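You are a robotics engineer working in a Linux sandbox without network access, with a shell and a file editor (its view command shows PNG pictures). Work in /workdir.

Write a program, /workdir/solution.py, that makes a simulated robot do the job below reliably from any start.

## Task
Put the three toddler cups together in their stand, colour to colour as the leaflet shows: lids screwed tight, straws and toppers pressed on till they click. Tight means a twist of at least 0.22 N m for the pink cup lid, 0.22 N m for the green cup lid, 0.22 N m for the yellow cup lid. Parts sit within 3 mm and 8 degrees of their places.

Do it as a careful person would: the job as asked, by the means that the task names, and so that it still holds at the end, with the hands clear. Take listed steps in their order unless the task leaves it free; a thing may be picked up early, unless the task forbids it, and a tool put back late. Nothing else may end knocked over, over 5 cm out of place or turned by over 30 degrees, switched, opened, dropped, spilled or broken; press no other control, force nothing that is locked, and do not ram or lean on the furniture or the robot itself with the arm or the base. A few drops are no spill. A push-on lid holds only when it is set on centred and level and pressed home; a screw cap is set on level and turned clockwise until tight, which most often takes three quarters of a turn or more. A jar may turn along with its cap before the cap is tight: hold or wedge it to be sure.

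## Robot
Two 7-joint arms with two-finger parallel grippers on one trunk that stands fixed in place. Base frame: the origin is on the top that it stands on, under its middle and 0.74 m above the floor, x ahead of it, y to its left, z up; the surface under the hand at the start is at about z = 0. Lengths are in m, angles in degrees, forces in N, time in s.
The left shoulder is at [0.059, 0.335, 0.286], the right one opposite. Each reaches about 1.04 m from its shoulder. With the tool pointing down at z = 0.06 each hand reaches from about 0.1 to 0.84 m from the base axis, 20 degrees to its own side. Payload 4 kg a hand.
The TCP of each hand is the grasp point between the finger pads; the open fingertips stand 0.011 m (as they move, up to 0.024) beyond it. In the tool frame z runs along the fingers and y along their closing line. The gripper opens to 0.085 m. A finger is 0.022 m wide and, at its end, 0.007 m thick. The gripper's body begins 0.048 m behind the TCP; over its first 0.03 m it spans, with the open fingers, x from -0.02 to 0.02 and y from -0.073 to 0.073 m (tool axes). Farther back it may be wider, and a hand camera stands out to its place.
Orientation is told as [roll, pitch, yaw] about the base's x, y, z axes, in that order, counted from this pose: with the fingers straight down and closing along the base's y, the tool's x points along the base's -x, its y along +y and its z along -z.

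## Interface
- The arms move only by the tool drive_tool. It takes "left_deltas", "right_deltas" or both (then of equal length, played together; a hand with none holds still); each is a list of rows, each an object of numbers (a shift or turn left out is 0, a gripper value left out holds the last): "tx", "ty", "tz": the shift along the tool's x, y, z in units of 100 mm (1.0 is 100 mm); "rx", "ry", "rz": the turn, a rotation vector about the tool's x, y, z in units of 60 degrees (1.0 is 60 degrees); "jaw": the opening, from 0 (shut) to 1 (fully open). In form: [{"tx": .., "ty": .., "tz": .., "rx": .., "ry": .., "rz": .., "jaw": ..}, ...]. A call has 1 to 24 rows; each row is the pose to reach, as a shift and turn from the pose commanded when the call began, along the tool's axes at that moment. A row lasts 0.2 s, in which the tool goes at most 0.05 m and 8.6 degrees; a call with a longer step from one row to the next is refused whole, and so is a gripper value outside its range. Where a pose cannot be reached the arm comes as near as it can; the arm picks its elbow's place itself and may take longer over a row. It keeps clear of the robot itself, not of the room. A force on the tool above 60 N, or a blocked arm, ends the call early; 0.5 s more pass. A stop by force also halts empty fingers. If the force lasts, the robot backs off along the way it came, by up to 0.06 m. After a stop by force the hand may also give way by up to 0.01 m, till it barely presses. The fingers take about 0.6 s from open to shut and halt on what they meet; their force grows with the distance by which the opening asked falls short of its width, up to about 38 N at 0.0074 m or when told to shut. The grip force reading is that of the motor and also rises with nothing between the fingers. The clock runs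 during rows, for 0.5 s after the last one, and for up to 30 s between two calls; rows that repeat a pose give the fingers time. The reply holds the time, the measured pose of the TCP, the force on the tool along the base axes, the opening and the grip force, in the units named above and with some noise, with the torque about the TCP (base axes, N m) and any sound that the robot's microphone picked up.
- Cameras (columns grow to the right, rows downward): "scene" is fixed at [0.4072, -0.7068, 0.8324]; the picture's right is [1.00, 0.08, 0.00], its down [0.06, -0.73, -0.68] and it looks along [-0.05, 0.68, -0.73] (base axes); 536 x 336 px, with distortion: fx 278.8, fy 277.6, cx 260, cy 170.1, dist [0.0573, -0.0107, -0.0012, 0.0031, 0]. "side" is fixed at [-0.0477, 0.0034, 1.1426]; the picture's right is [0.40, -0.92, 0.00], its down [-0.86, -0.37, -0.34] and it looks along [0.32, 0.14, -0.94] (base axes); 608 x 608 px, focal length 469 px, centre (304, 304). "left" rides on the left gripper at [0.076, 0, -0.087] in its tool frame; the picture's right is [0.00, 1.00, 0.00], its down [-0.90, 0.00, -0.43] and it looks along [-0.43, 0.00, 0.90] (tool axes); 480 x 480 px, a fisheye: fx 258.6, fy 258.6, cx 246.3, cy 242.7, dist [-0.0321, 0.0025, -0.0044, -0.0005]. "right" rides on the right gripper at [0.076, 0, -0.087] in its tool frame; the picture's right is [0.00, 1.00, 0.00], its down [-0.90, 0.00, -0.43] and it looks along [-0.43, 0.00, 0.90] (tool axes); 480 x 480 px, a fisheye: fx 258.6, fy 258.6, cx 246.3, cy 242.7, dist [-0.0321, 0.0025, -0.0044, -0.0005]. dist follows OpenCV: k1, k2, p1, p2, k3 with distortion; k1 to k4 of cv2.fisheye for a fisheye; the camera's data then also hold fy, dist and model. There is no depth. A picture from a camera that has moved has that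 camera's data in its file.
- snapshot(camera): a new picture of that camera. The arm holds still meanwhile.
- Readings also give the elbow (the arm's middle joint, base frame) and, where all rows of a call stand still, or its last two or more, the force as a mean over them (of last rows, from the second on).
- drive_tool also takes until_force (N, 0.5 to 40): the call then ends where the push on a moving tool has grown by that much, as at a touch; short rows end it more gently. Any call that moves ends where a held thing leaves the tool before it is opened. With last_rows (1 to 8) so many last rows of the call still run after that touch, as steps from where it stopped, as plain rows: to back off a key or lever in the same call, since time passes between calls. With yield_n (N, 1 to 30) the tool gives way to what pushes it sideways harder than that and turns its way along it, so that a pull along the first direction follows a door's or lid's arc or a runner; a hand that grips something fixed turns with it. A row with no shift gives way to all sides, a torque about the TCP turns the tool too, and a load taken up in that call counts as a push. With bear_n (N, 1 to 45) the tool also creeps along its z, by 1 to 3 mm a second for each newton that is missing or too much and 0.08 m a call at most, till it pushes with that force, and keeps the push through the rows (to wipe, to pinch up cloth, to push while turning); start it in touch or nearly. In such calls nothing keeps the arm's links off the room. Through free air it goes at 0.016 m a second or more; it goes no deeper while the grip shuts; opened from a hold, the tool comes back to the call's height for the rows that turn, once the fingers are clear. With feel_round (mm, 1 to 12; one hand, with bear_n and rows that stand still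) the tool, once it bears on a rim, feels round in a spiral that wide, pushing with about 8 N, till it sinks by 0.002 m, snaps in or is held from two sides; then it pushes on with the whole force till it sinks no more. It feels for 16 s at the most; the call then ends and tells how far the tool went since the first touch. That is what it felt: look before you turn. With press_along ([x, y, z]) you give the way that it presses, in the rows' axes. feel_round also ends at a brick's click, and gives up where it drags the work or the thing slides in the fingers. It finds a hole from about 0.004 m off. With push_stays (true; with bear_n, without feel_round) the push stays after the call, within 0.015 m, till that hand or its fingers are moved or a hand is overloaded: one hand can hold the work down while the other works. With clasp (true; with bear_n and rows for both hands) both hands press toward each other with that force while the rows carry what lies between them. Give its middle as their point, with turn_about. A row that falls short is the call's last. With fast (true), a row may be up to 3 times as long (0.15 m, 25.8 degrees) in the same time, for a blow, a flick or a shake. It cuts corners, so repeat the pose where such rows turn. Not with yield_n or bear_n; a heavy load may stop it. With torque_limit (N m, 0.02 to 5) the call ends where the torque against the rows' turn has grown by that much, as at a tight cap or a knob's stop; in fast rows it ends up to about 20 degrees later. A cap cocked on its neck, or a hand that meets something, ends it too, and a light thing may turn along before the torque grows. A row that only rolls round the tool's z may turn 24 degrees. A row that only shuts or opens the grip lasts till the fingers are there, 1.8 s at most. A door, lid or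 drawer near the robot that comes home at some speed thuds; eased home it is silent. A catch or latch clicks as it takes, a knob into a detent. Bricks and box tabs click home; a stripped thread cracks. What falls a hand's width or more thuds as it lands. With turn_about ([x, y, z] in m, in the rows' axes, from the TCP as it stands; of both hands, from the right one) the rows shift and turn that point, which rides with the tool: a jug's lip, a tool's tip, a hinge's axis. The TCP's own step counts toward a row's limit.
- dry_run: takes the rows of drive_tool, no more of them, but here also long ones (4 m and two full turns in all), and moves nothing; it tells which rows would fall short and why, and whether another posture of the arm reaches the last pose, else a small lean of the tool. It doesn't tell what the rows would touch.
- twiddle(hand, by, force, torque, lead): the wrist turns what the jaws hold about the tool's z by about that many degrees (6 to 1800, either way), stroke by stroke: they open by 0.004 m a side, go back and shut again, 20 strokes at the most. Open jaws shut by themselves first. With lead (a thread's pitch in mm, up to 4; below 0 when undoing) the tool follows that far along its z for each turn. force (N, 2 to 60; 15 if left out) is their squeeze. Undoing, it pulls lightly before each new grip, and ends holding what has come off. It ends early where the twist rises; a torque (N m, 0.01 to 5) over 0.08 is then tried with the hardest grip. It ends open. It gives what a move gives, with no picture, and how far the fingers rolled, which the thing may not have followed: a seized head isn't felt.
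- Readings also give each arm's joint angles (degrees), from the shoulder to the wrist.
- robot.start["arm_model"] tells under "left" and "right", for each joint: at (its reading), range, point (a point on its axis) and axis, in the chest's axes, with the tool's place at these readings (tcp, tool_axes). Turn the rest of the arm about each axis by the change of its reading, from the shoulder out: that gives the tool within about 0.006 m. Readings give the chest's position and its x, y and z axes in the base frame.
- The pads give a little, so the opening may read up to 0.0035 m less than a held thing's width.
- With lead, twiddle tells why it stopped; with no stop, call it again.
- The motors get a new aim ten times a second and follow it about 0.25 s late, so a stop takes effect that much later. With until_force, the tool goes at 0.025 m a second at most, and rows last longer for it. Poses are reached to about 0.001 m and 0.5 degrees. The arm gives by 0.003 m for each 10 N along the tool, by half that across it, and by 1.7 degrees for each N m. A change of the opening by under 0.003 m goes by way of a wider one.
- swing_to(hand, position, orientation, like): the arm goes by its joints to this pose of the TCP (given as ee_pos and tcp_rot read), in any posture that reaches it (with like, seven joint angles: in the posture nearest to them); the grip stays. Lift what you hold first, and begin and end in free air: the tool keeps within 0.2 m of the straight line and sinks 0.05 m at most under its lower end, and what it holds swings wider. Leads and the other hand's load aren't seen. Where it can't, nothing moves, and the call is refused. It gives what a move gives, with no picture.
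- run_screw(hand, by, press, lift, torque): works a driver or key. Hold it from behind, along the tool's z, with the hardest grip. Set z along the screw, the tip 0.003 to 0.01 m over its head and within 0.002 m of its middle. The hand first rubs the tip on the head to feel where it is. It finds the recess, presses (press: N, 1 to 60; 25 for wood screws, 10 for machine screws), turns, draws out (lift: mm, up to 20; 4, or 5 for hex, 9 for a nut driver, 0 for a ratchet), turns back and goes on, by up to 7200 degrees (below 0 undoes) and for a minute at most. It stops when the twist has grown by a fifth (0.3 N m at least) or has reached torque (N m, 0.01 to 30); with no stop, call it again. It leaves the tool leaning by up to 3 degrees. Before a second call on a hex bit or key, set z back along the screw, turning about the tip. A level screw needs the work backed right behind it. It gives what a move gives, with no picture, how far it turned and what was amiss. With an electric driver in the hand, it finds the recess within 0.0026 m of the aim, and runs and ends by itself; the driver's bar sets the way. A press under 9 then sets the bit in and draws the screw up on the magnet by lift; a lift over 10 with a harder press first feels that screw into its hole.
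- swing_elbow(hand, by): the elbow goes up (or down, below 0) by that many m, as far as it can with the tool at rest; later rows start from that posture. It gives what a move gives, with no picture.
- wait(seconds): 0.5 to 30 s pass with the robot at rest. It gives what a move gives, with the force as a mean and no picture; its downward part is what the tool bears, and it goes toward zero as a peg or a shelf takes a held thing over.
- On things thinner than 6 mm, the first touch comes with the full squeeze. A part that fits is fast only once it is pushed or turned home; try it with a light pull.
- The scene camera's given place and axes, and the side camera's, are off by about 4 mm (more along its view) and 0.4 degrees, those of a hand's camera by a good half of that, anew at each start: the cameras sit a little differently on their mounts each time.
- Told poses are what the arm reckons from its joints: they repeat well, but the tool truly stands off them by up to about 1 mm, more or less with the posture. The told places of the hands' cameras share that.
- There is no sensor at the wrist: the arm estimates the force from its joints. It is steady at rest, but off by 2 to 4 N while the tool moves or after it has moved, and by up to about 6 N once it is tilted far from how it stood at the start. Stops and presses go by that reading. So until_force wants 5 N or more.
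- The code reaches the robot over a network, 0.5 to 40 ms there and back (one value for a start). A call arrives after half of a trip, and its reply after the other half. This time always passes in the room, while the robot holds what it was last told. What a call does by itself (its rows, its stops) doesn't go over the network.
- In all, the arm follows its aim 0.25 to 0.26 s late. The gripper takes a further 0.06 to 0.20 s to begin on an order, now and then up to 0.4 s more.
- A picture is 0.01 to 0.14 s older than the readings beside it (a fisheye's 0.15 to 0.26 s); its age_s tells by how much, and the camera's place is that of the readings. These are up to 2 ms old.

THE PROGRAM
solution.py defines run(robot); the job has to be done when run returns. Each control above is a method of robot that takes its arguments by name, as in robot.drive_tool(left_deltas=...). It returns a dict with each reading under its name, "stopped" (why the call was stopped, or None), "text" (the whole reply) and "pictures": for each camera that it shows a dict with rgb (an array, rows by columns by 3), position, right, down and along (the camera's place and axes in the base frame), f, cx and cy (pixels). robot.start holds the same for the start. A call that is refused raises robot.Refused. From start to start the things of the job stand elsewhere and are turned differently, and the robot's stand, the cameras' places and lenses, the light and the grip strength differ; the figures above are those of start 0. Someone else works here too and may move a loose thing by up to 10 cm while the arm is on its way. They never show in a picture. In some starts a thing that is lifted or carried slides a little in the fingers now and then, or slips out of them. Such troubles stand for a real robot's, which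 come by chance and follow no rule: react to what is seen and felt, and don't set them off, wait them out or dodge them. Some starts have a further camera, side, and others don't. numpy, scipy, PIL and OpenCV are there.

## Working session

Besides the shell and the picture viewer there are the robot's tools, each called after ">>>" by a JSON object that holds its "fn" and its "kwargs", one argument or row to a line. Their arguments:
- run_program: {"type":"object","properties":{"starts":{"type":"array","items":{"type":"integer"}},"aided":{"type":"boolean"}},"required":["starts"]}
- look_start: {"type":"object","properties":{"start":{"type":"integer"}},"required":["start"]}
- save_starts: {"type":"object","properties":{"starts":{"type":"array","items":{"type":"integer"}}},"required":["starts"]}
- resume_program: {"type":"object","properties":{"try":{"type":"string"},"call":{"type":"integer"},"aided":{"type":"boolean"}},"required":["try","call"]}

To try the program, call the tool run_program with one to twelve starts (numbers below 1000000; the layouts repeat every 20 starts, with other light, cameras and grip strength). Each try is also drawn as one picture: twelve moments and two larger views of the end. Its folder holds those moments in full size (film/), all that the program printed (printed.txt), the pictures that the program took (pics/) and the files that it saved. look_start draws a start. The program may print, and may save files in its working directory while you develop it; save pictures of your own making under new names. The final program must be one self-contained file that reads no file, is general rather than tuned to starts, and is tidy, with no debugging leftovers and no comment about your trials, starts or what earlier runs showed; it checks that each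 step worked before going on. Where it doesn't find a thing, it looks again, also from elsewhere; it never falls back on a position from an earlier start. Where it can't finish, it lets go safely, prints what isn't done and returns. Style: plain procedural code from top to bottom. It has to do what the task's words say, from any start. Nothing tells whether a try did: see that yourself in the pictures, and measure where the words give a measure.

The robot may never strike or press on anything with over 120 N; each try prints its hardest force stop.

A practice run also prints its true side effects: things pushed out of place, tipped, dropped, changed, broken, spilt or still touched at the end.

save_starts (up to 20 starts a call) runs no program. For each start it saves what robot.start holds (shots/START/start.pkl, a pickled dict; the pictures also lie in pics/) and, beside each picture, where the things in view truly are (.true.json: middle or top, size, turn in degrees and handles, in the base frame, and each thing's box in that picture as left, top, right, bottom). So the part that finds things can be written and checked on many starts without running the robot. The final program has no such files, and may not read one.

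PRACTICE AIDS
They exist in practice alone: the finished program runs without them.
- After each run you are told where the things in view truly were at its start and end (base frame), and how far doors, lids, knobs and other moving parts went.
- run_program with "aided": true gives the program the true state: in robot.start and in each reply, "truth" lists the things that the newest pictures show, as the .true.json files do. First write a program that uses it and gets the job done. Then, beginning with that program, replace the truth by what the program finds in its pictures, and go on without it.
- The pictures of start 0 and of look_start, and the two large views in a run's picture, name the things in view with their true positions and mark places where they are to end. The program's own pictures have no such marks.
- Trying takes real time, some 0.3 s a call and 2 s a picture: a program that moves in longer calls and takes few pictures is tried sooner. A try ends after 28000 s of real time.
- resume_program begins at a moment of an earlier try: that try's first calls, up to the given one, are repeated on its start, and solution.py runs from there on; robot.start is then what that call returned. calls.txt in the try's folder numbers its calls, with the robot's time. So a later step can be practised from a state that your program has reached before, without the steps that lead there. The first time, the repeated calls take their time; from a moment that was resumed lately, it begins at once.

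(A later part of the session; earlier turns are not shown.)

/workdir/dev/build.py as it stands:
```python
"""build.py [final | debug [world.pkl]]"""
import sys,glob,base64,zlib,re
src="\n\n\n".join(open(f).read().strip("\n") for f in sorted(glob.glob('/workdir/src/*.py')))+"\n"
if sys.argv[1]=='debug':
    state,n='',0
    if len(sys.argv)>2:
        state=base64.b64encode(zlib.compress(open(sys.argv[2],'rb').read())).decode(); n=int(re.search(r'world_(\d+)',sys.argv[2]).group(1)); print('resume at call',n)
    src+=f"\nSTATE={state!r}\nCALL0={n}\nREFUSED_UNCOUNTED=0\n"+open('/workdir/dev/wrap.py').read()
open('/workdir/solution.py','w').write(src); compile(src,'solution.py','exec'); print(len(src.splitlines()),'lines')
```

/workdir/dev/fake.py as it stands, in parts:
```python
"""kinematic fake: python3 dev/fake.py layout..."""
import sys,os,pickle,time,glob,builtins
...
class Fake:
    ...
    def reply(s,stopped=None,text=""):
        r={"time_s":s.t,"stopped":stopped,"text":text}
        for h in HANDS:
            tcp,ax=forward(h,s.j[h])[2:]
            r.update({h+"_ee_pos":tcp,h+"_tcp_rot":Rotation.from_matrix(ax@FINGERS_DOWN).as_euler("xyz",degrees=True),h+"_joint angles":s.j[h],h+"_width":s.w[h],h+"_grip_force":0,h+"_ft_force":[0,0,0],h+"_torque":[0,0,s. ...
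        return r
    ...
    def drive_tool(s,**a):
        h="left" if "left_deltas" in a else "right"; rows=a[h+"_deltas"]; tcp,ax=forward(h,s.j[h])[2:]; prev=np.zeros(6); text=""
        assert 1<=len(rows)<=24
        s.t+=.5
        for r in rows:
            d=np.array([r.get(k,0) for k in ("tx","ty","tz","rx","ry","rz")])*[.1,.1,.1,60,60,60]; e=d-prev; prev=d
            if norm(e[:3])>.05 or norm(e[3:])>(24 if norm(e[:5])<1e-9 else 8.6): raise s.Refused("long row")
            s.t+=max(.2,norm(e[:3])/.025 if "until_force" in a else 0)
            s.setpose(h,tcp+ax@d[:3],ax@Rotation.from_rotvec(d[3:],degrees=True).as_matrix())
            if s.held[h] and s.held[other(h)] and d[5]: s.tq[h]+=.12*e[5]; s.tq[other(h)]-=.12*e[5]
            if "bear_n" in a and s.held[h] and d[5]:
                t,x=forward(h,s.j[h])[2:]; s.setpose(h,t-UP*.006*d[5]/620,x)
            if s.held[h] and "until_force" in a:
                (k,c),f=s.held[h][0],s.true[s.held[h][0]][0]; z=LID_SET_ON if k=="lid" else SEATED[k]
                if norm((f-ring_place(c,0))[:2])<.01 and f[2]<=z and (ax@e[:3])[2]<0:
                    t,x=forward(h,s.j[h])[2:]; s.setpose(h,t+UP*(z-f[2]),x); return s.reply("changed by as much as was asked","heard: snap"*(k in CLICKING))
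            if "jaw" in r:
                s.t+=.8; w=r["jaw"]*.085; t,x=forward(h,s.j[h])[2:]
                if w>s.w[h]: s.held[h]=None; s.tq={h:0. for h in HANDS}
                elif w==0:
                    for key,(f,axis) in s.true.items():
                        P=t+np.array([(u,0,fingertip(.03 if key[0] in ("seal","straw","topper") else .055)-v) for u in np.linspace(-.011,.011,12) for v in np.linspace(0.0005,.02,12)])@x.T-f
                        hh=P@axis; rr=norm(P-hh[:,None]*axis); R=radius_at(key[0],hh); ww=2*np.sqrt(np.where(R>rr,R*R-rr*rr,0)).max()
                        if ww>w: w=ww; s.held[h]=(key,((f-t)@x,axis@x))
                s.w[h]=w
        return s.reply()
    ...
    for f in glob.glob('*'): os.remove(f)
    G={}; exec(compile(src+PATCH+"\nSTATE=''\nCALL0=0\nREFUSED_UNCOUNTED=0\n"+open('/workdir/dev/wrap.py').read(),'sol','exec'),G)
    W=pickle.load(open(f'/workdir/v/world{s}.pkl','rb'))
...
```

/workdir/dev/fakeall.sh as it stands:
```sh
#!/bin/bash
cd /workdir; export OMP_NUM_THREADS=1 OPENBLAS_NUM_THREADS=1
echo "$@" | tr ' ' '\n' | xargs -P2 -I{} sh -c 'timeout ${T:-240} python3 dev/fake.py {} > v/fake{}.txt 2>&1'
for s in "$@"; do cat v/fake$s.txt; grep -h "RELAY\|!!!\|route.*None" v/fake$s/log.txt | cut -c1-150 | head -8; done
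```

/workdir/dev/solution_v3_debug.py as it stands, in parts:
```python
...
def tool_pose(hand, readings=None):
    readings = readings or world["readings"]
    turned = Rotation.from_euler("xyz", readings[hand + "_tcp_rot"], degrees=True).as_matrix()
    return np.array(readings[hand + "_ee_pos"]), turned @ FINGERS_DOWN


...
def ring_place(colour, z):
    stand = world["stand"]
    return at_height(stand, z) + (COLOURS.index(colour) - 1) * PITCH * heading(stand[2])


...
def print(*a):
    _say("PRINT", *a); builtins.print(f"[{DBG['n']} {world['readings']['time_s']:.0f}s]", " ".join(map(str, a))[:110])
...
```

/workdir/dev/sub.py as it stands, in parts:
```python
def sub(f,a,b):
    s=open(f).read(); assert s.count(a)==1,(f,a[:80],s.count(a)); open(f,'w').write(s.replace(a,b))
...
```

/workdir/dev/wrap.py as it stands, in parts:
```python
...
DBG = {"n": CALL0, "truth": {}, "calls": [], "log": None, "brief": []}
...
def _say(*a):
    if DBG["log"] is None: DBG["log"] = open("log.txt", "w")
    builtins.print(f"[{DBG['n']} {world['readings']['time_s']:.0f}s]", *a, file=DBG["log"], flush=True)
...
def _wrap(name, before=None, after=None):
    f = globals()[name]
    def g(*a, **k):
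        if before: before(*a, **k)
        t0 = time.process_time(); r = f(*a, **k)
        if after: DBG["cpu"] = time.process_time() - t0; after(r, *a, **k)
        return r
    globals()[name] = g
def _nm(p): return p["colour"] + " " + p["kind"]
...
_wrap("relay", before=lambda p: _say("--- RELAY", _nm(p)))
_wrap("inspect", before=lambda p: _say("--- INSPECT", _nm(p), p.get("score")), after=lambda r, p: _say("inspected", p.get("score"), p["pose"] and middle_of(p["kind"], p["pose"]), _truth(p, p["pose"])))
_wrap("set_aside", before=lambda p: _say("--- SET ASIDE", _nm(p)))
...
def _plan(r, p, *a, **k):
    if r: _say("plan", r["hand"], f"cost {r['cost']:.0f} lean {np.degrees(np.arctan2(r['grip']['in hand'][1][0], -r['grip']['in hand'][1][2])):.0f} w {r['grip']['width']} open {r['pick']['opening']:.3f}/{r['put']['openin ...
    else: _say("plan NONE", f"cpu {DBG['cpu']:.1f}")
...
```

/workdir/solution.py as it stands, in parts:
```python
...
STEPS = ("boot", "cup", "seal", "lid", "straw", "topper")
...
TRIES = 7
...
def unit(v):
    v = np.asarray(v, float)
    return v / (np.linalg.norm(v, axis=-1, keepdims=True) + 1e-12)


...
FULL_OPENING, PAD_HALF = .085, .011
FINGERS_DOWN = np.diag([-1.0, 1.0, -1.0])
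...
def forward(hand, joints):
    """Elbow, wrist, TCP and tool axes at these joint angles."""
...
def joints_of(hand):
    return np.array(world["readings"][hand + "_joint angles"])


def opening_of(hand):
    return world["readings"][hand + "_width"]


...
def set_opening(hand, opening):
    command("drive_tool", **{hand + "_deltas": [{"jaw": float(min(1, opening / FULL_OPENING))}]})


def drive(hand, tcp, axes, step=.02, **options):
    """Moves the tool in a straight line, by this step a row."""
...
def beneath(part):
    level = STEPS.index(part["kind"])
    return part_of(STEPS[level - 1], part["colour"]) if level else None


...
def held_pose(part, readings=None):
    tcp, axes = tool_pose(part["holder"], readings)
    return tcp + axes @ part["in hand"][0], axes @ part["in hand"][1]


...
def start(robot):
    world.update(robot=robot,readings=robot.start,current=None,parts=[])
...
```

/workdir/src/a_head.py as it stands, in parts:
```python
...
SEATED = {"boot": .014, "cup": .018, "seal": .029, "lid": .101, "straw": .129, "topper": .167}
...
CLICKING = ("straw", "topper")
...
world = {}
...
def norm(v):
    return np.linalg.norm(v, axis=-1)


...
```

```bash
cd /workdir; export OMP_NUM_THREADS=1 OPENBLAS_NUM_THREADS=1; cp -r src src_v4; python3 - <<'E'
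exec(open('dev/sub.py').read())
f='dev/fake.py'
sub(f,'''        r={"time_s":s.t,"stopped":stopped,"text":text}
''','''        r={"time_s":s.t,"stopped":stopped,"text":text and "heard: "+text,**({"heard":text} if text else {})}
''')
sub(f,'''            if s.held[h] and "until_force" in a:
''','''            if s.held[h] and s.held[h][0][0] in CLICKING and "until_force" not in a and (ax@e[:3])[2]<0:
                (k,c),f=s.held[h][0],s.true[s.held[h][0]][0]
                if norm((f-ring_place(c,0))[:2])<.01 and f[2]<=SEATED[k]+.0005: return s.reply(None,"snap")
            if s.held[h] and "until_force" in a:
''')
sub(f,'''"heard: snap"*(k in CLICKING))''','''"snap"*(k in CLICKING))''')
f='dev/wrap.py'
sub(f,'''_wrap("inspect",''','''_wrap("nudge", before=lambda p: _say("--- NUDGE", _nm(p)))
_wrap("plan_nudge", after=lambda r, p: _say("nudge plan", r and (r["hand"], round(r["cost"]), r["tcp"], r["stroke"]), f"cpu {DBG['cpu']:.0f}"))
_wrap("plan_relay", after=lambda r, p: _say("relay plan", r, f"cpu {DBG['cpu']:.0f}"))
_wrap("press_straw_in", before=lambda p: _say("--- PRESS STRAW", _nm(p)))
_wrap("click_home", after=lambda r, p, h, f: _say("click_home", p["clicked"], "z", tool_pose(h)[0][2], "F", world["readings"][h + "_ft_force"]))
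_wrap("inspect",''')
sub(f,'''    if r: _say("plan", r["hand"]''','''    if len(a) > 1: return
    if r: _say("plan", r["hand"]''')
E
cat dev/sub.py
T=280 dev/fakeall.sh 0 1 5 17 2>&1 | tail -30
```

```text
def sub(f,a,b):
    s=open(f).read(); assert s.count(a)==1,(f,a[:80],s.count(a)); open(f,'w').write(s.replace(a,b))
def cut(f,a,b,new):
    s=open(f).read(); assert s.count(a)==1,(f,a,s.count(a)); i=s.index(a); j=s.index(b,i+1) if b else len(s); open(f,'w').write(s[:i]+new+s[j:])
--- layout 0
[715 990s] All three cups are together.
    sim 990s swing 403s calls 715 cpu 22s
--- layout 1
[748 1054s] All three cups are together.
    sim 1054s swing 446s calls 748 cpu 28s
[236 328s] --- RELAY pink seal
--- layout 5
[722 1006s] All three cups are together.
    sim 1006s swing 420s calls 722 cpu 24s
[203 286s] route left 0.02 False None cpu 0.3
[203 286s] route left 0.012 False None cpu 0.5
[216 306s] route left 0.02 False None cpu 0.4
[216 306s] route left 0.012 False None cpu 0.8
--- layout 17
[793 1130s] All three cups are together.
    sim 1130s swing 498s calls 793 cpu 28s
[68 98s] route left 0.02 False None cpu 0.1
[240 341s] --- RELAY green seal
[630 903s] --- RELAY pink straw
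```

```bash
cd /workdir; cat dev/slips.py; grep -h "left the tool" runs/01[689]_*/log.txt | grep cmd | cut -c1-200; cat dev/flt.sh; cat dev/pops.py
```

```text
exec(open('dev/load.py').read())
# changes of held parts in the tool frame, from the truth
for run in sys.argv[1:]:
    C=pickle.load(open(run+'/calls.pkl','rb')); prev={}; T=[]; ncar=0; out=[]
    for n,name,a,r in C:
        if 'left_ee_pos' not in r: continue
        for h in HANDS:
            tcp,ax=tool_pose(h,r)
            if r[h+'_grip_force']<15: prev.pop(h,None); continue
            T=[t for t in r.get('truth') or [] if kind_of(t['name'])[0]]
            if h in prev: T=[t for t in T if t['name']==prev[h][0]]
            t=min(T,key=lambda t:norm(np.array(t['centre'])-tcp),default=None)
            if not t or (h not in prev and norm(np.array(t['centre'])-tcp)>.06): continue
            loc=(np.array(t['centre'])-tcp)@ax
            if h in prev:
                d=loc-prev[h][1]
                if norm(d)>(.004 if 'seal' in t['name'] else .0026) and not ('bear_n' in a) : out.append(f"  {n} {r['time_s']:.0f}s {name[:5]} {h[0]} {t['name']} d {(d*1000).round(0)} tilt {prev[h][2]}->{t['tilt']} z {t['centre'][2]} w {r[h+'_width']} {list(k for k in a if k not in ('hand','position','orientation','like') and 'delt' not in k)} {(r['stopped'] or '')[25:60]}")
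            else: ncar+=1
            prev[h]=(t['name'],loc,t['tilt'])
    print(run,ncar,'grips'); print('\n'.join(out))
[151 285s]   cmd swing_to left {} stopped: stopped (left hand): the held thing left the tool; the commanded pose is now the measured one ['heard: thud'] pos [0.3674, 0.2848, 0.17] F [0.6, 3.1, 1.6] 
[1214 1830s]   cmd swing_to left {} stopped: stopped (left hand): the held thing left the tool; the commanded pose is now the measured one ['heard: thud'] pos [0.3224, 0.4641, 0.1837] F [-0.9, -1.2, -
[235 389s]   cmd swing_to left {} stopped: stopped (left hand): the held thing left the tool; the commanded pose is now the measured one [] pos [0.2717, 0.0367, 0.3733] F [0.1, 1.2, -0.4] 
[918 1496s]   cmd swing_to right {} stopped: stopped (right hand): the held thing left the tool; the commanded pose is now the measured one [] pos [0.219, -0.0329, 0.1908] F [0.6, 1.4, 0.0] 
#!/bin/bash
f=$1/log.txt; [ -f $f ] || f=$1/printed.txt
grep "^\[\|^The\|^Not\|^All\|^Stop\|^A view\|Trace\|Error" $f | grep -v "plan \(left\|right\)" | sed 's/stopped: stopped in row \([0-9]*\) ([a-z]* hand): /r\1 /; s/the force on the tool changed by as much as was asked; the commanded pose now lies on the row.s line[^\[]*/TOUCH /; s/the commanded pose is now the measured one//; s/cmd drive_tool//' | cut -c1-${2:-175}
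import pickle,re,sys,glob,numpy as np
for run in sys.argv[1:]:
    try: C=pickle.load(open(run+'/calls.pkl','rb'))
    except Exception: continue
    L=open(run+'/log.txt').read().splitlines(); fits=[(int(l[1:].split()[0]),' '.join(l.split()[4:6])) for l in L if '=== FIT' in l]
    out=[]
    for i,(n,name,a,r) in enumerate(C):
        hd=re.findall('heard: ([^\n]*)',r['text'])
        if hd:
            h=a.get('hand') or ('left' if 'left_deltas' in a else 'right'); rows=a.get(h+'_deltas')
            who=[w for k,w in fits if k<n][-1]
            kind='jaw' if rows and 'jaw' in rows[0] else 'feel' if 'feel_round' in a else 'uf%s'%a['until_force'] if 'until_force' in a else name[:5]
            rot=r[h+'_tcp_rot']
            out.append(f"   {n} {who:14s} {kind:6s} {hd} z {r[h+'_ee_pos'][2]:.4f} Fz {r[h+'_ft_force'][2]} tilt {max(abs(rot[0]),abs(rot[1])):.0f} {'STOP' if r.get('stopped') else ''} dz next {C[i+1][3][h+'_ee_pos'][2]-r[h+'_ee_pos'][2]:.4f} F next {C[i+1][3][h+'_ft_force'][2]}")
    print(run); print('\n'.join(out))
```

```bash
cd /workdir; cat src/g_find.py src/e_fit.py
```

```text
# ---------------------------------------------------------------- finding the parts

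def floor_at(point):
    if (np.abs(in_frame(world["stand"], point)[:2] + [0, .006]) < [.15, .05]).all():
        return PLATE_TOP
    on_tray = any((np.abs(in_frame(tray, point)[:2]) < TRAY_HALF).all() for tray in world["trays"])
    off = point[:2] - world["leaflet"]
    return TRAY_FLOOR * (on_tray or off[0] > 0 and abs(off[1]) < LEAFLET_HALF - .01)


def resting(kind, middle, tilt, azimuth=0.):
    """The pose of a part that rests with its middle over a point, its axis tilted that way."""
    axis = np.cos(np.radians(tilt)) * UP + np.sin(np.radians(tilt)) * heading(azimuth)
    lowest = min(z * axis[2] - r * norm(axis[:2]) for z, r in PROFILES[kind])
    return at_height(middle - axis * length_of(kind) / 2, floor_at(middle) - lowest), axis


def is_upright(pose):
    return abs(pose[1][2]) > .99


def slack(pose, shift, swing=0., lift=0.):
    """The freedoms of a resting part: over the table, and round and about if it lies."""
    shifts = [(shift, 0, 0), (0, shift, 0)] + [(0, 0, lift)] * (lift > 0)
    if is_upright(pose):
        return freedoms(shifts)
    return freedoms(shifts, [swing * UP, min(swing, 4) * across(pose[1])[0]])


def all_ways(pose, shift, swing):
    return freedoms(shift * np.eye(3), swing * np.array(across(pose[1])))


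def best_views(views, point, things, count):
    """The nearest views that show a point."""
    showing = [view for view in views if sample(view["clear"], project(view, point)) > .5]
    showing.sort(key=lambda view: norm(view["eye"] - point))
    return [view for view in showing[:count + 3] if in_sight(view["eye"], point, things)][:count]


def tint(part):
    return "pale" if part["kind"] == "seal" else part["colour"]


def on_table(points, behind=LEAFLET_CORE):
    """Which points lie over the table top, leaving out a middle strip behind the leaflet."""
    x, y = world["corner"]
    off = points[..., :2] - world["leaflet"]
    free = (off[..., 0] < -.004) | (np.abs(off[..., 1]) > np.where(off[..., 0] > .03, behind, LEAFLET_HALF) + .004)
    within = (points[..., :2] > [x - .7, y - .005]) & (points[..., :2] < [x - .005, y + 1.085])
    return free & within.all(-1) & (norm(points[..., :2]) > .055)


def table_grid(cell):
    x, y = world["corner"]
    return level_grid(np.arange(x - .72, x + .04, cell), np.arange(y - .08, y + 1.12, cell), .016)


def colour_spots(views, colour, things):
    """Places on the table where something of this colour is."""
    grid = table_grid(.003)
    seen = merged(views, lambda view: view[colour], grid) * on_table(grid)
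    seen = cv2.GaussianBlur(seen, (0, 0), 1.5) + .3 * cv2.GaussianBlur(seen, (0, 0), 6)
    spots = [grid[i, j] for i, j in peaks(seen, 13, 30) if seen[i, j] > .25]
    return [spot for spot in spots if distance(spot + .016 * UP, things) > 0][:9]


def rough_fit(kind, colour, spot, tilt, views):
    """The best place, and heading, for a part with this tilt near a spot; and its match."""
    standing = tilt % 180 == 0
    steps = np.linspace(-.012, .012, 9) if standing else np.linspace(-.02, .02, 11)
    twists = np.pad(level_grid(steps, steps, 0).reshape(-1, 3), ((0, 0), (0, 3)))
    pose, score = None, -1
    for azimuth in np.arange(0, 360, 360 if standing else 30):
        scores = match(kind, colour, resting(kind, spot, tilt, azimuth), views[:2], twists, spot, 3)
        if scores.max() > score:
            pose, score = resting(kind, spot + twists[scores.argmax(), :3], tilt, azimuth), scores.max()
    if score < .15:
        return pose, score
    return search(kind, colour, pose, views, slack(pose, .003, 10, 0 if standing else .002), 4, 100)


def free_fit(kind, colour, pose, views, above=-1.):
    """The best pose of a part that may lean on something, from a rough one; and its match."""
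    for shift, swing in ((.007, 14), (.003, 6)):
        pose, score = search(kind, colour, pose, views, all_ways(pose, shift, swing), 6, 200, above)
    return pose, score


def tube_guesses(views):
    """Poses of toppled seals along the thin pale streaks that the views show."""
    cell = .002
    grid = table_grid(cell)
    x, y = np.meshgrid(*[np.arange(-7, 8) * cell] * 2, indexing="ij")
    layers = [merged(views, lambda view: np.log(view["rgb"][..., 1] + np.float32(40)), grid * [1, 1, z / .016])
              for z in (.011, .016, .021)]
    pale = ramp(merged(views, lambda view: view["pale"], grid), .2, .5) * on_table(grid)
    best, best_azimuth = np.zeros(pale.shape), np.zeros(pale.shape)
    for angle in np.arange(0, 180, 6):
        ux, uy, _ = heading(angle)
        bands = [(np.abs(x * ux + y * uy) < .011) * np.exp(-((y * ux - x * uy - offset) / .0016) ** 2)
                 for offset in (0, .0065, -.0065)]
        ridges = []
        for layer in layers:
            middle, left, right = (cv2.filter2D(layer, -1, band / band.sum()) for band in bands)
            ridges.append(pale * np.arctan(20 * (middle - np.maximum(left, right) + .15 * np.abs(left - right))))
        for azimuth in (angle, angle + 180):
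            beyond, *tube = (np.roll(ridges[k], np.round(-ahead * heading(azimuth)[:2] / cell).astype(int), (0, 1))
                             for k, ahead in ((0, -.068), (0, -.036), (1, -.015), (2, .006)))
            score = np.mean(tube, 0) + np.min(tube, 0) - np.maximum(beyond, 0)
            best_azimuth[score > best] = azimuth
            best = np.maximum(best, score)
    return [resting("seal", grid[i, j] + shift * heading(best_azimuth[i, j]), 76, best_azimuth[i, j] + back)
            for i, j in peaks(best, 11, 28) if best[i, j] > .05 for shift, back in ((0, 0), (-.02, 180))]


def hidden_up_to(kind, pose):
    """The height up to which a loose part is hidden: a seal stands upright only in a peg."""
    return .04 if kind == "seal" and pose[1][2] > .9 else -1.


def seal_fit(pose, views):
    """A seal's pose near a guess, and its match."""
    ways, above = freedoms(np.diag([.003, .003, .001]), np.diag([2, 2, 0])[:2]), hidden_up_to("seal", pose)
    if not is_upright(pose):
        side = across(pose[1])[0]
        slides = np.array([[*(ahead * unit(pose[1] * [1, 1, 0]) + aside * side + up * UP), 0, 0, yaw]
                           for ahead in np.arange(-.034, .035, .002) for aside in (-.004, 0, .004)
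                           for up in (0, .004) for yaw in (-.06, 0, .06)])
        middle = middle_of("seal", pose)
        pose = shifted_pose(pose, middle, slides[match("seal", "pale", pose, views[:2], slides, middle, 3).argmax()])
        ways = freedoms([.003 * pose[1], .002 * side, .003 * UP], [3 * UP, 4 * side])
    pose, score = search("seal", "pale", pose, views[:3], ways, 4, 120, above)
    return search("seal", "pale", pose, views, .4 * ways, 3, 120, above) if score > .13 else (pose, score)


def adopt(candidates, missing, least):
    """Gives each missing part the best of the poses found for it that is not taken up by another."""
    for score, kind, colour, pose in sorted(candidates, key=lambda candidate: -candidate[0]):
        takers = [part for part in missing if part["pose"] is None and (part["kind"], tint(part)) == (kind, colour)]
        if score > least and takers and on_table(middle_of(kind, pose)):
            taken = solids([cylinder for part in world["parts"] if part["pose"]
                            for cylinder in part_cylinders(part["kind"], part["pose"])])
            if distance(pose[0] + np.outer([.2, .5, .85], pose[1]) * length_of(kind), taken).min() > .003:
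                takers[0].update(pose=pose, score=score)


def find_parts(views, missing, near=None):
    """Looks for the missing parts in these views, everywhere or within 0.16 m of a point."""
    def wanted(colour):
        return sorted({part["kind"] for part in missing if part["pose"] is None and tint(part) == colour})

    def in_range(point):
        return near is None or norm((point - near)[:2]) < .16

    candidates = []
    for upright in (True, False):
        things = obstacles()
        for colour in filter(wanted, COLOURS):
            for spot in filter(in_range, colour_spots(views, colour, things)):
                showing = best_views(views, spot, things, 4)
                for kind in wanted(colour):
                    for tilt in RESTS[kind][:1] if upright else RESTS[kind]:
                        pose, score = rough_fit(kind, colour, spot, tilt, showing)
                        candidates.append((score, kind, colour, pose))
                        if not upright and score > .2:
                            pose, score = free_fit(kind, colour, pose, showing)
                            candidates.append((score - .08, kind, colour, pose))
        adopt(candidates, missing, .55 if upright else .3)
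    if wanted("pale"):
        things = obstacles()
        for guess in tube_guesses(views) + [(at_height(top, TRAY_FLOOR), UP) for top, _ in pegs()]:
            if in_range(guess[0]):
                pose, score = seal_fit(guess, best_views(views, middle_of("seal", guess), things, 6))
                doubted = any(norm(middle_of("seal", pose) - place) < .015 for place in world["doubted"])
                candidates.append((score - .1 * doubted, "seal", "pale", pose))
        adopt(candidates, missing, FAINT_MATCH if near is None else LEAST_MATCH)
# ---------------------------------------------------------------- fitting a part to pictures
# A pose is a pair: the middle of the part's foot, and its axis from foot to top.

def length_of(kind):
    return max(z for z, _ in PROFILES[kind])


def middle_of(kind, pose):
    return pose[0] + pose[1] * length_of(kind) / 2


def radius_at(kind, heights):
    """The outer radius of a part at these heights along its axis; negative beyond its ends."""
    z, r = np.array(PROFILES[kind], float).T
    top = np.argmax(z) + 1
    return np.interp(heights, z[1:top] + np.arange(top - 1) * 1e-7, r[1:top], left=-1, right=-1)


def outline(kind, pose, view, above=-1.):
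    """A part's visible edges: points, outward normals in the picture, and which bound its shape."""
    foot, axis = pose
    z, r = np.array(PROFILES[kind], float).T
    normals = unit(np.c_[np.diff(z), -np.diff(r)])
    height = (view["eye"] - foot) @ axis
    offset = view["eye"] - foot - height * axis + 1e-6 * across(axis)[0]
    frame = np.array([unit(offset), np.cross(axis, unit(offset)), axis])
    spacing = max(.0025, r.max() / 7)
    rows = []
    for k, (nr, nz) in enumerate(normals):
        reach = (nr * r[k] - nz * (height - z[k])) / norm(offset)
        if nr > abs(reach):
            c = reach / nr
            count = int(np.ceil(np.hypot(z[k + 1] - z[k], r[k + 1] - r[k]) / spacing))
            for s in np.sqrt(1 - c * c) * np.array([1, -1]):
                for t in (np.arange(count) + .5) / count:
                    rt, zt = r[k] + t * (r[k + 1] - r[k]), z[k] + t * (z[k + 1] - z[k])
                    rows.append([rt * c, rt * s, zt, -nz * c, -nz * s, nr, nr * c, nr * s, nz, 1])
        br, bz = normals[k - 1]
        if k and br * nz - bz * nr > 0:
            count = max(14, int(2 * np.pi * r[k] / spacing))
            for a in np.arange(count) * 2 * np.pi / count:
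                c, s = np.cos(a), np.sin(a)
                faces = [n[0] * (norm(offset) * c - r[k]) + n[1] * (height - z[k]) > 0
                         for n in normals[k - 1:k + 1]]
                if faces[0] != faces[1] or (faces[0] and br * nr + bz * nz < .8):
                    rows.append([r[k] * c, r[k] * s, z[k], -s, c, 0,
                                 (br + nr) * c, (br + nr) * s, bz + nz, faces[0] != faces[1]])
    rows = np.array(rows)
    rays = unit([norm(offset), 0, height] - rows[:, :3])
    steps = np.arange(.002, .1, .002)
    blocked = []
    for way in (1, -1):
        line = rows[:, None, :3] + way * steps[:, None] * rays[:, None]
        blocked.append((norm(line[..., :2]) < radius_at(kind, line[..., 2]) - .0005).any(1))
    shown = ~blocked[0] & (rows[:, 2] >= above)
    points = foot + rows[shown, :3] @ frame
    here, along, out = (project(view, points + .001 * d @ frame)
                        for d in (np.zeros(3), rows[shown, 3:6], rows[shown, 6:9]))
    normal = unit(along - here)[:, ::-1] * [1, -1]
    normal *= np.where(np.sum(normal * (out - here), 1) < 0, -1, 1)[:, None]
    return points, normal, (rows[shown, 9] > 0) & ~blocked[1][shown]


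def shifted(points, pivot, twists):
    """Points moved by each twist (a shift, and a turn in radians about the pivot)."""
    turns = Rotation.from_rotvec(twists[:, 3:]).as_matrix()
    return (points - pivot) @ turns.transpose(0, 2, 1) + (pivot + twists[:, :3])[:, None]


def shifted_pose(pose, pivot, twist):
    foot, tip = shifted(np.array([pose[0], pose[0] + pose[1]]), pivot, twist[None])[0]
    return foot, unit(tip - foot)


def freedoms(shifts, turns=()):
    """The ways a pose may be off, each as a twist of its likely size."""
    return np.array([[*s, 0, 0, 0] for s in shifts] + [[0, 0, 0, *np.radians(t)] for t in turns], float)


def edge_match(view, pixels, normal, image="edges"):
    """How clearly the picture has an edge across the normal at each pixel (-1 to 1)."""
    double = np.c_[normal[:, 0] ** 2 - normal[:, 1] ** 2, 2 * normal[:, 0] * normal[:, 1]]
    return (sample(view[image], pixels) * double).sum(-1)


def match(kind, colour, pose, views, twists, pivot, width=1.5, above=-1.):
    """How well the pictures show the part at each twist of this pose (about 0 to 1)."""
    total, weight = np.zeros(len(twists)), 0
    for view in views:
        points, normal, bounds = outline(kind, pose, view, above)
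        seen = sample(view["clear"], project(view, points)) > .5 if len(points) else []
        if np.sum(seen) < 8:
            continue
        pixels = project(view, shifted(points[seen], pivot, twists))
        normal, bounds = normal[seen], bounds[seen]
        edges = edge_match(view, pixels, normal, "edges" if width < 2 else "soft edges")
        score = edges.mean(1)
        if kind == "seal":   # both its tube and its head have to be there, and to be pale
            tube = (points[seen] - pose[0]) @ pose[1] < .079
            if 20 < tube.sum() < len(tube) - 8:
                halves = np.array([edges[:, tube].mean(1), edges[:, ~tube].mean(1)])
                score = (halves.mean(0) + halves.min(0)) / 2
            for half, low, high in ((tube, .3, .8), (~tube, .2, .62)) if colour else ():
                if half.sum() > 8:
                    inside = pixels[:, half] - width * normal[half]
                    score = score * ramp(sample(view[colour], inside).mean(1), low, high)
        elif colour and bounds.any():
            step = normal[bounds] * width
            inside, outside = (sample(view[colour], pixels[:, bounds] + way * step) for way in (-1, 1))
            score = .4 * score + .6 * (inside - outside).mean(1)
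        total, weight = total + seen.mean() * score, weight + seen.mean()
    return total / max(weight, .5)


def evidence(kind, pose, rival, view):
    """By how much each edge point speaks for a pose, of those that a rival pose puts elsewhere."""
    points, normal, _ = outline(kind, pose, view)
    middle = middle_of(kind, pose)
    twists = np.outer([0, 1], np.r_[middle_of(kind, rival) - middle, np.cross(pose[1], rival[1])])
    pixels = project(view, shifted(points, middle, twists))
    apart = (np.abs(((pixels[1] - pixels[0]) * normal).sum(-1)) > 2.5) & (sample(view["clear"], pixels) > .5).all(0)
    return np.subtract(*edge_match(view, pixels, normal))[apart]


def search(kind, colour, pose, views, ways, rounds=5, tries=200, above=-1.):
    """The best matching pose near a guess, by ever closer random tries; and its match."""
    pivot = middle_of(kind, pose)
    mean, spread, score = np.zeros(len(ways)), np.eye(len(ways)), 0
    for k in range(rounds):
        steps = rng.multivariate_normal(np.zeros(len(ways)), spread, tries)
        steps[0] = 0
        twist = mean @ ways
        scores = match(kind, colour, shifted_pose(pose, pivot, twist), views, steps @ ways,
                       pivot + twist[:3], 3 if k < rounds - 3 else 1.5, above)
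        ranks = np.argsort(.004 * ((mean + steps) ** 2).sum(1) - scores)
        elite = steps[ranks[:tries // 12]] - steps[ranks[0]]
        mean, score = mean + steps[ranks[0]], scores[ranks[0]]
        spread = .7 * elite.T @ elite / len(elite) + .1 * spread
    return shifted_pose(pose, pivot, mean @ ways), score


def nearest_edges(view, pixels, normal, reach):
    """How far along each normal the picture's edge lies, and how clear it is (0 to 1)."""
    offsets = np.arange(-reach - 1, reach + 1.01, .5)
    line = pixels[:, None] + offsets[:, None] * normal[:, None]
    rgb = 255 * sample(view["rgb"], line)
    slope = ndimage.gaussian_filter1d(norm(rgb[:, 2:] - rgb[:, :-2]), 1, axis=1)
    crest = (slope[:, 1:-1] >= slope[:, :-2]) & (slope[:, 1:-1] > slope[:, 2:])
    k = (slope[:, 1:-1] * crest * np.exp(-(offsets[2:-2] / reach) ** 2)).argmax(1)
    rows = np.arange(len(k))
    before, top, after = (slope[rows, k + i] for i in range(3))
    offset = offsets[2 + k] + .25 * np.clip((after - before) / (2 * top - before - after + 1e-6), -2, 2)
    return offset, crest[rows, k] * ramp(top, 2, 12) * (sample(view["clear"], pixels) > .9)


def polish(kind, pose, views, ways, prior=None, above=-1.):
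    """The pose fitted to the pictures' edges, and the share of its outline that lies on them."""
    start = prior or pose
    pivot = middle_of(kind, start)
    twist = np.r_[middle_of(kind, pose) - pivot, np.cross(start[1], pose[1])]
    x, share = np.r_[np.linalg.lstsq(ways.T, twist, rcond=None)[0], 0], 0
    for reach in (2.5, 2, 1.5, 1.5):
        twist = x[:-1] @ ways
        pose = shifted_pose(start, pivot, twist)
        slopes, offsets, weights = [], [], []
        for view in views:
            points, normal, bounds = outline(kind, pose, view, above)
            if len(points) < 8:
                continue
            pixels = project(view, points)
            moved = project(view, shifted(points, pivot + twist[:3], ways * .1))
            offset, weight = nearest_edges(view, pixels, normal, reach)
            seen = sample(view["clear"], pixels) > .9
            slopes.append(np.c_[10 * ((moved - pixels) * normal).sum(-1).T, .5 * bounds][seen])
            offsets.append((offset - .5 * x[-1] * bounds)[seen])
            weights.append(weight[seen])
        if sum(map(len, weights)) < 12:
            return pose, 0
        slope, offset, weight = (np.concatenate(a) for a in (slopes, offsets, weights))
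        step = np.zeros(len(x))
        for _ in range(6):
            miss = offset - slope @ step
            w = weight / (1 + (miss / (.3 * reach)) ** 2) ** 2
            step = np.linalg.solve(slope.T * w @ slope + np.eye(len(x)), slope.T * w @ offset - x)
        x, share = x + step, np.mean(weight * (np.abs(miss) < .8))
    return shifted_pose(start, pivot, x[:-1] @ ways), share


def close_fit(kind, colour, pose, views, ways, above=-1.):
    """The exact pose near a good guess, and its match."""
    found, score = search(kind, colour, pose, views, ways, above=above)
    if kind == "boot":   # its colour spills onto the wood around it
        found = search(kind, None, found, views, ways, above=above)[0]
    return polish(kind, found, views, ways, pose, above)[0], score
```

```bash
cd /workdir; export OMP_NUM_THREADS=1 OPENBLAS_NUM_THREADS=1; cat > dev/stress.py <<'E'


# ======================================================= STRESS (practice only: my own forced drops and pops)
SR = {}
_logged_command = command
def command(name, **a):
    part = world["current"]
    if name == "swing_to" and part and part["holder"] == a["hand"] and part["kind"] in SR["drop"] and SR["rng"].random() < .8:
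        SR["drop"].remove(part["kind"]); h = a["hand"]; u = SR["rng"].uniform(.15, 1)
        j = joints_of(h) + u * (np.array(a["like"]) - joints_of(h)); pos, ax = forward(h, j)[2:]
        _logged_command("swing_to", hand=h, position=pos.tolist(), orientation=Rotation.from_matrix(ax @ FINGERS_DOWN).as_euler("xyz", degrees=True).tolist(), like=j.tolist())
        _say("!!! FORCED DROP", _nm(part), held_pose(part))
        set_opening(h, min(opening_of(h) + (.045 if part["kind"] in ("seal", "straw") else .02), FULL_OPENING)); _logged_command("wait", seconds=1); set_opening(h, 0)
        raise RuntimeError("the held thing left the tool (forced)")
    return _logged_command(name, **a)
_insert = insert
def insert(part, closing):
    ok = _insert(part, closing)
    if ok and part["kind"] == "topper" and SR["pop"]:
        SR["pop"] = False; h = part["holder"]; tcp, ax = tool_pose(h); _say("!!! FORCED POP")
        for k in (1, 2, 3):
            if beneath(part)["clicked"]: drive(h, tcp + .001 * k * unit(ax[:, 1] * [1, 1, 0]), ax)
        drive(h, tcp, ax)
    return ok
_next_part = next_part
def next_part():
    for p in world["parts"]:
        if p["colour"] != SR["colour"]: p["tries"] = TRIES
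    return _next_part()
_logged_run = run
def run(robot):
    seed = int(abs(robot.start["left_ee_pos"][0] * 1e4 + robot.start["right_ee_pos"][1] * 1e4) + robot.start["pictures"]["left"]["rgb"].sum() % 1000)
    r = SR["rng"] = np.random.default_rng(seed)
    SR.update(colour=("pink", "green")[r.integers(2)], drop=[str(k) for k in r.choice(STEPS, 4, replace=False)], pop=r.random() < .5)
    builtins.print("stress", SR["colour"], SR["drop"], SR["pop"])
    _logged_run(robot)
E
python3 - <<'E'
exec(open('dev/sub.py').read())
sub('dev/build.py','''if sys.argv[1]=='debug':''','''if sys.argv[1] in('debug','stress'):''')
sub('dev/build.py','''open('/workdir/solution.py','w')''','''if sys.argv[1]=='stress': src+=open('/workdir/dev/stress.py').read()
open('/workdir/solution.py','w')''')
E
python3 dev/build.py stress; awk 'length>120{print FILENAME": "FNR}' src/*.py; free -m
```

```text
2425 lines
src/k_job.py: 266
               total        used        free      shared  buff/cache   available
Mem:            3984         407        3466          13         360        3576
Swap:              0           0           0
```

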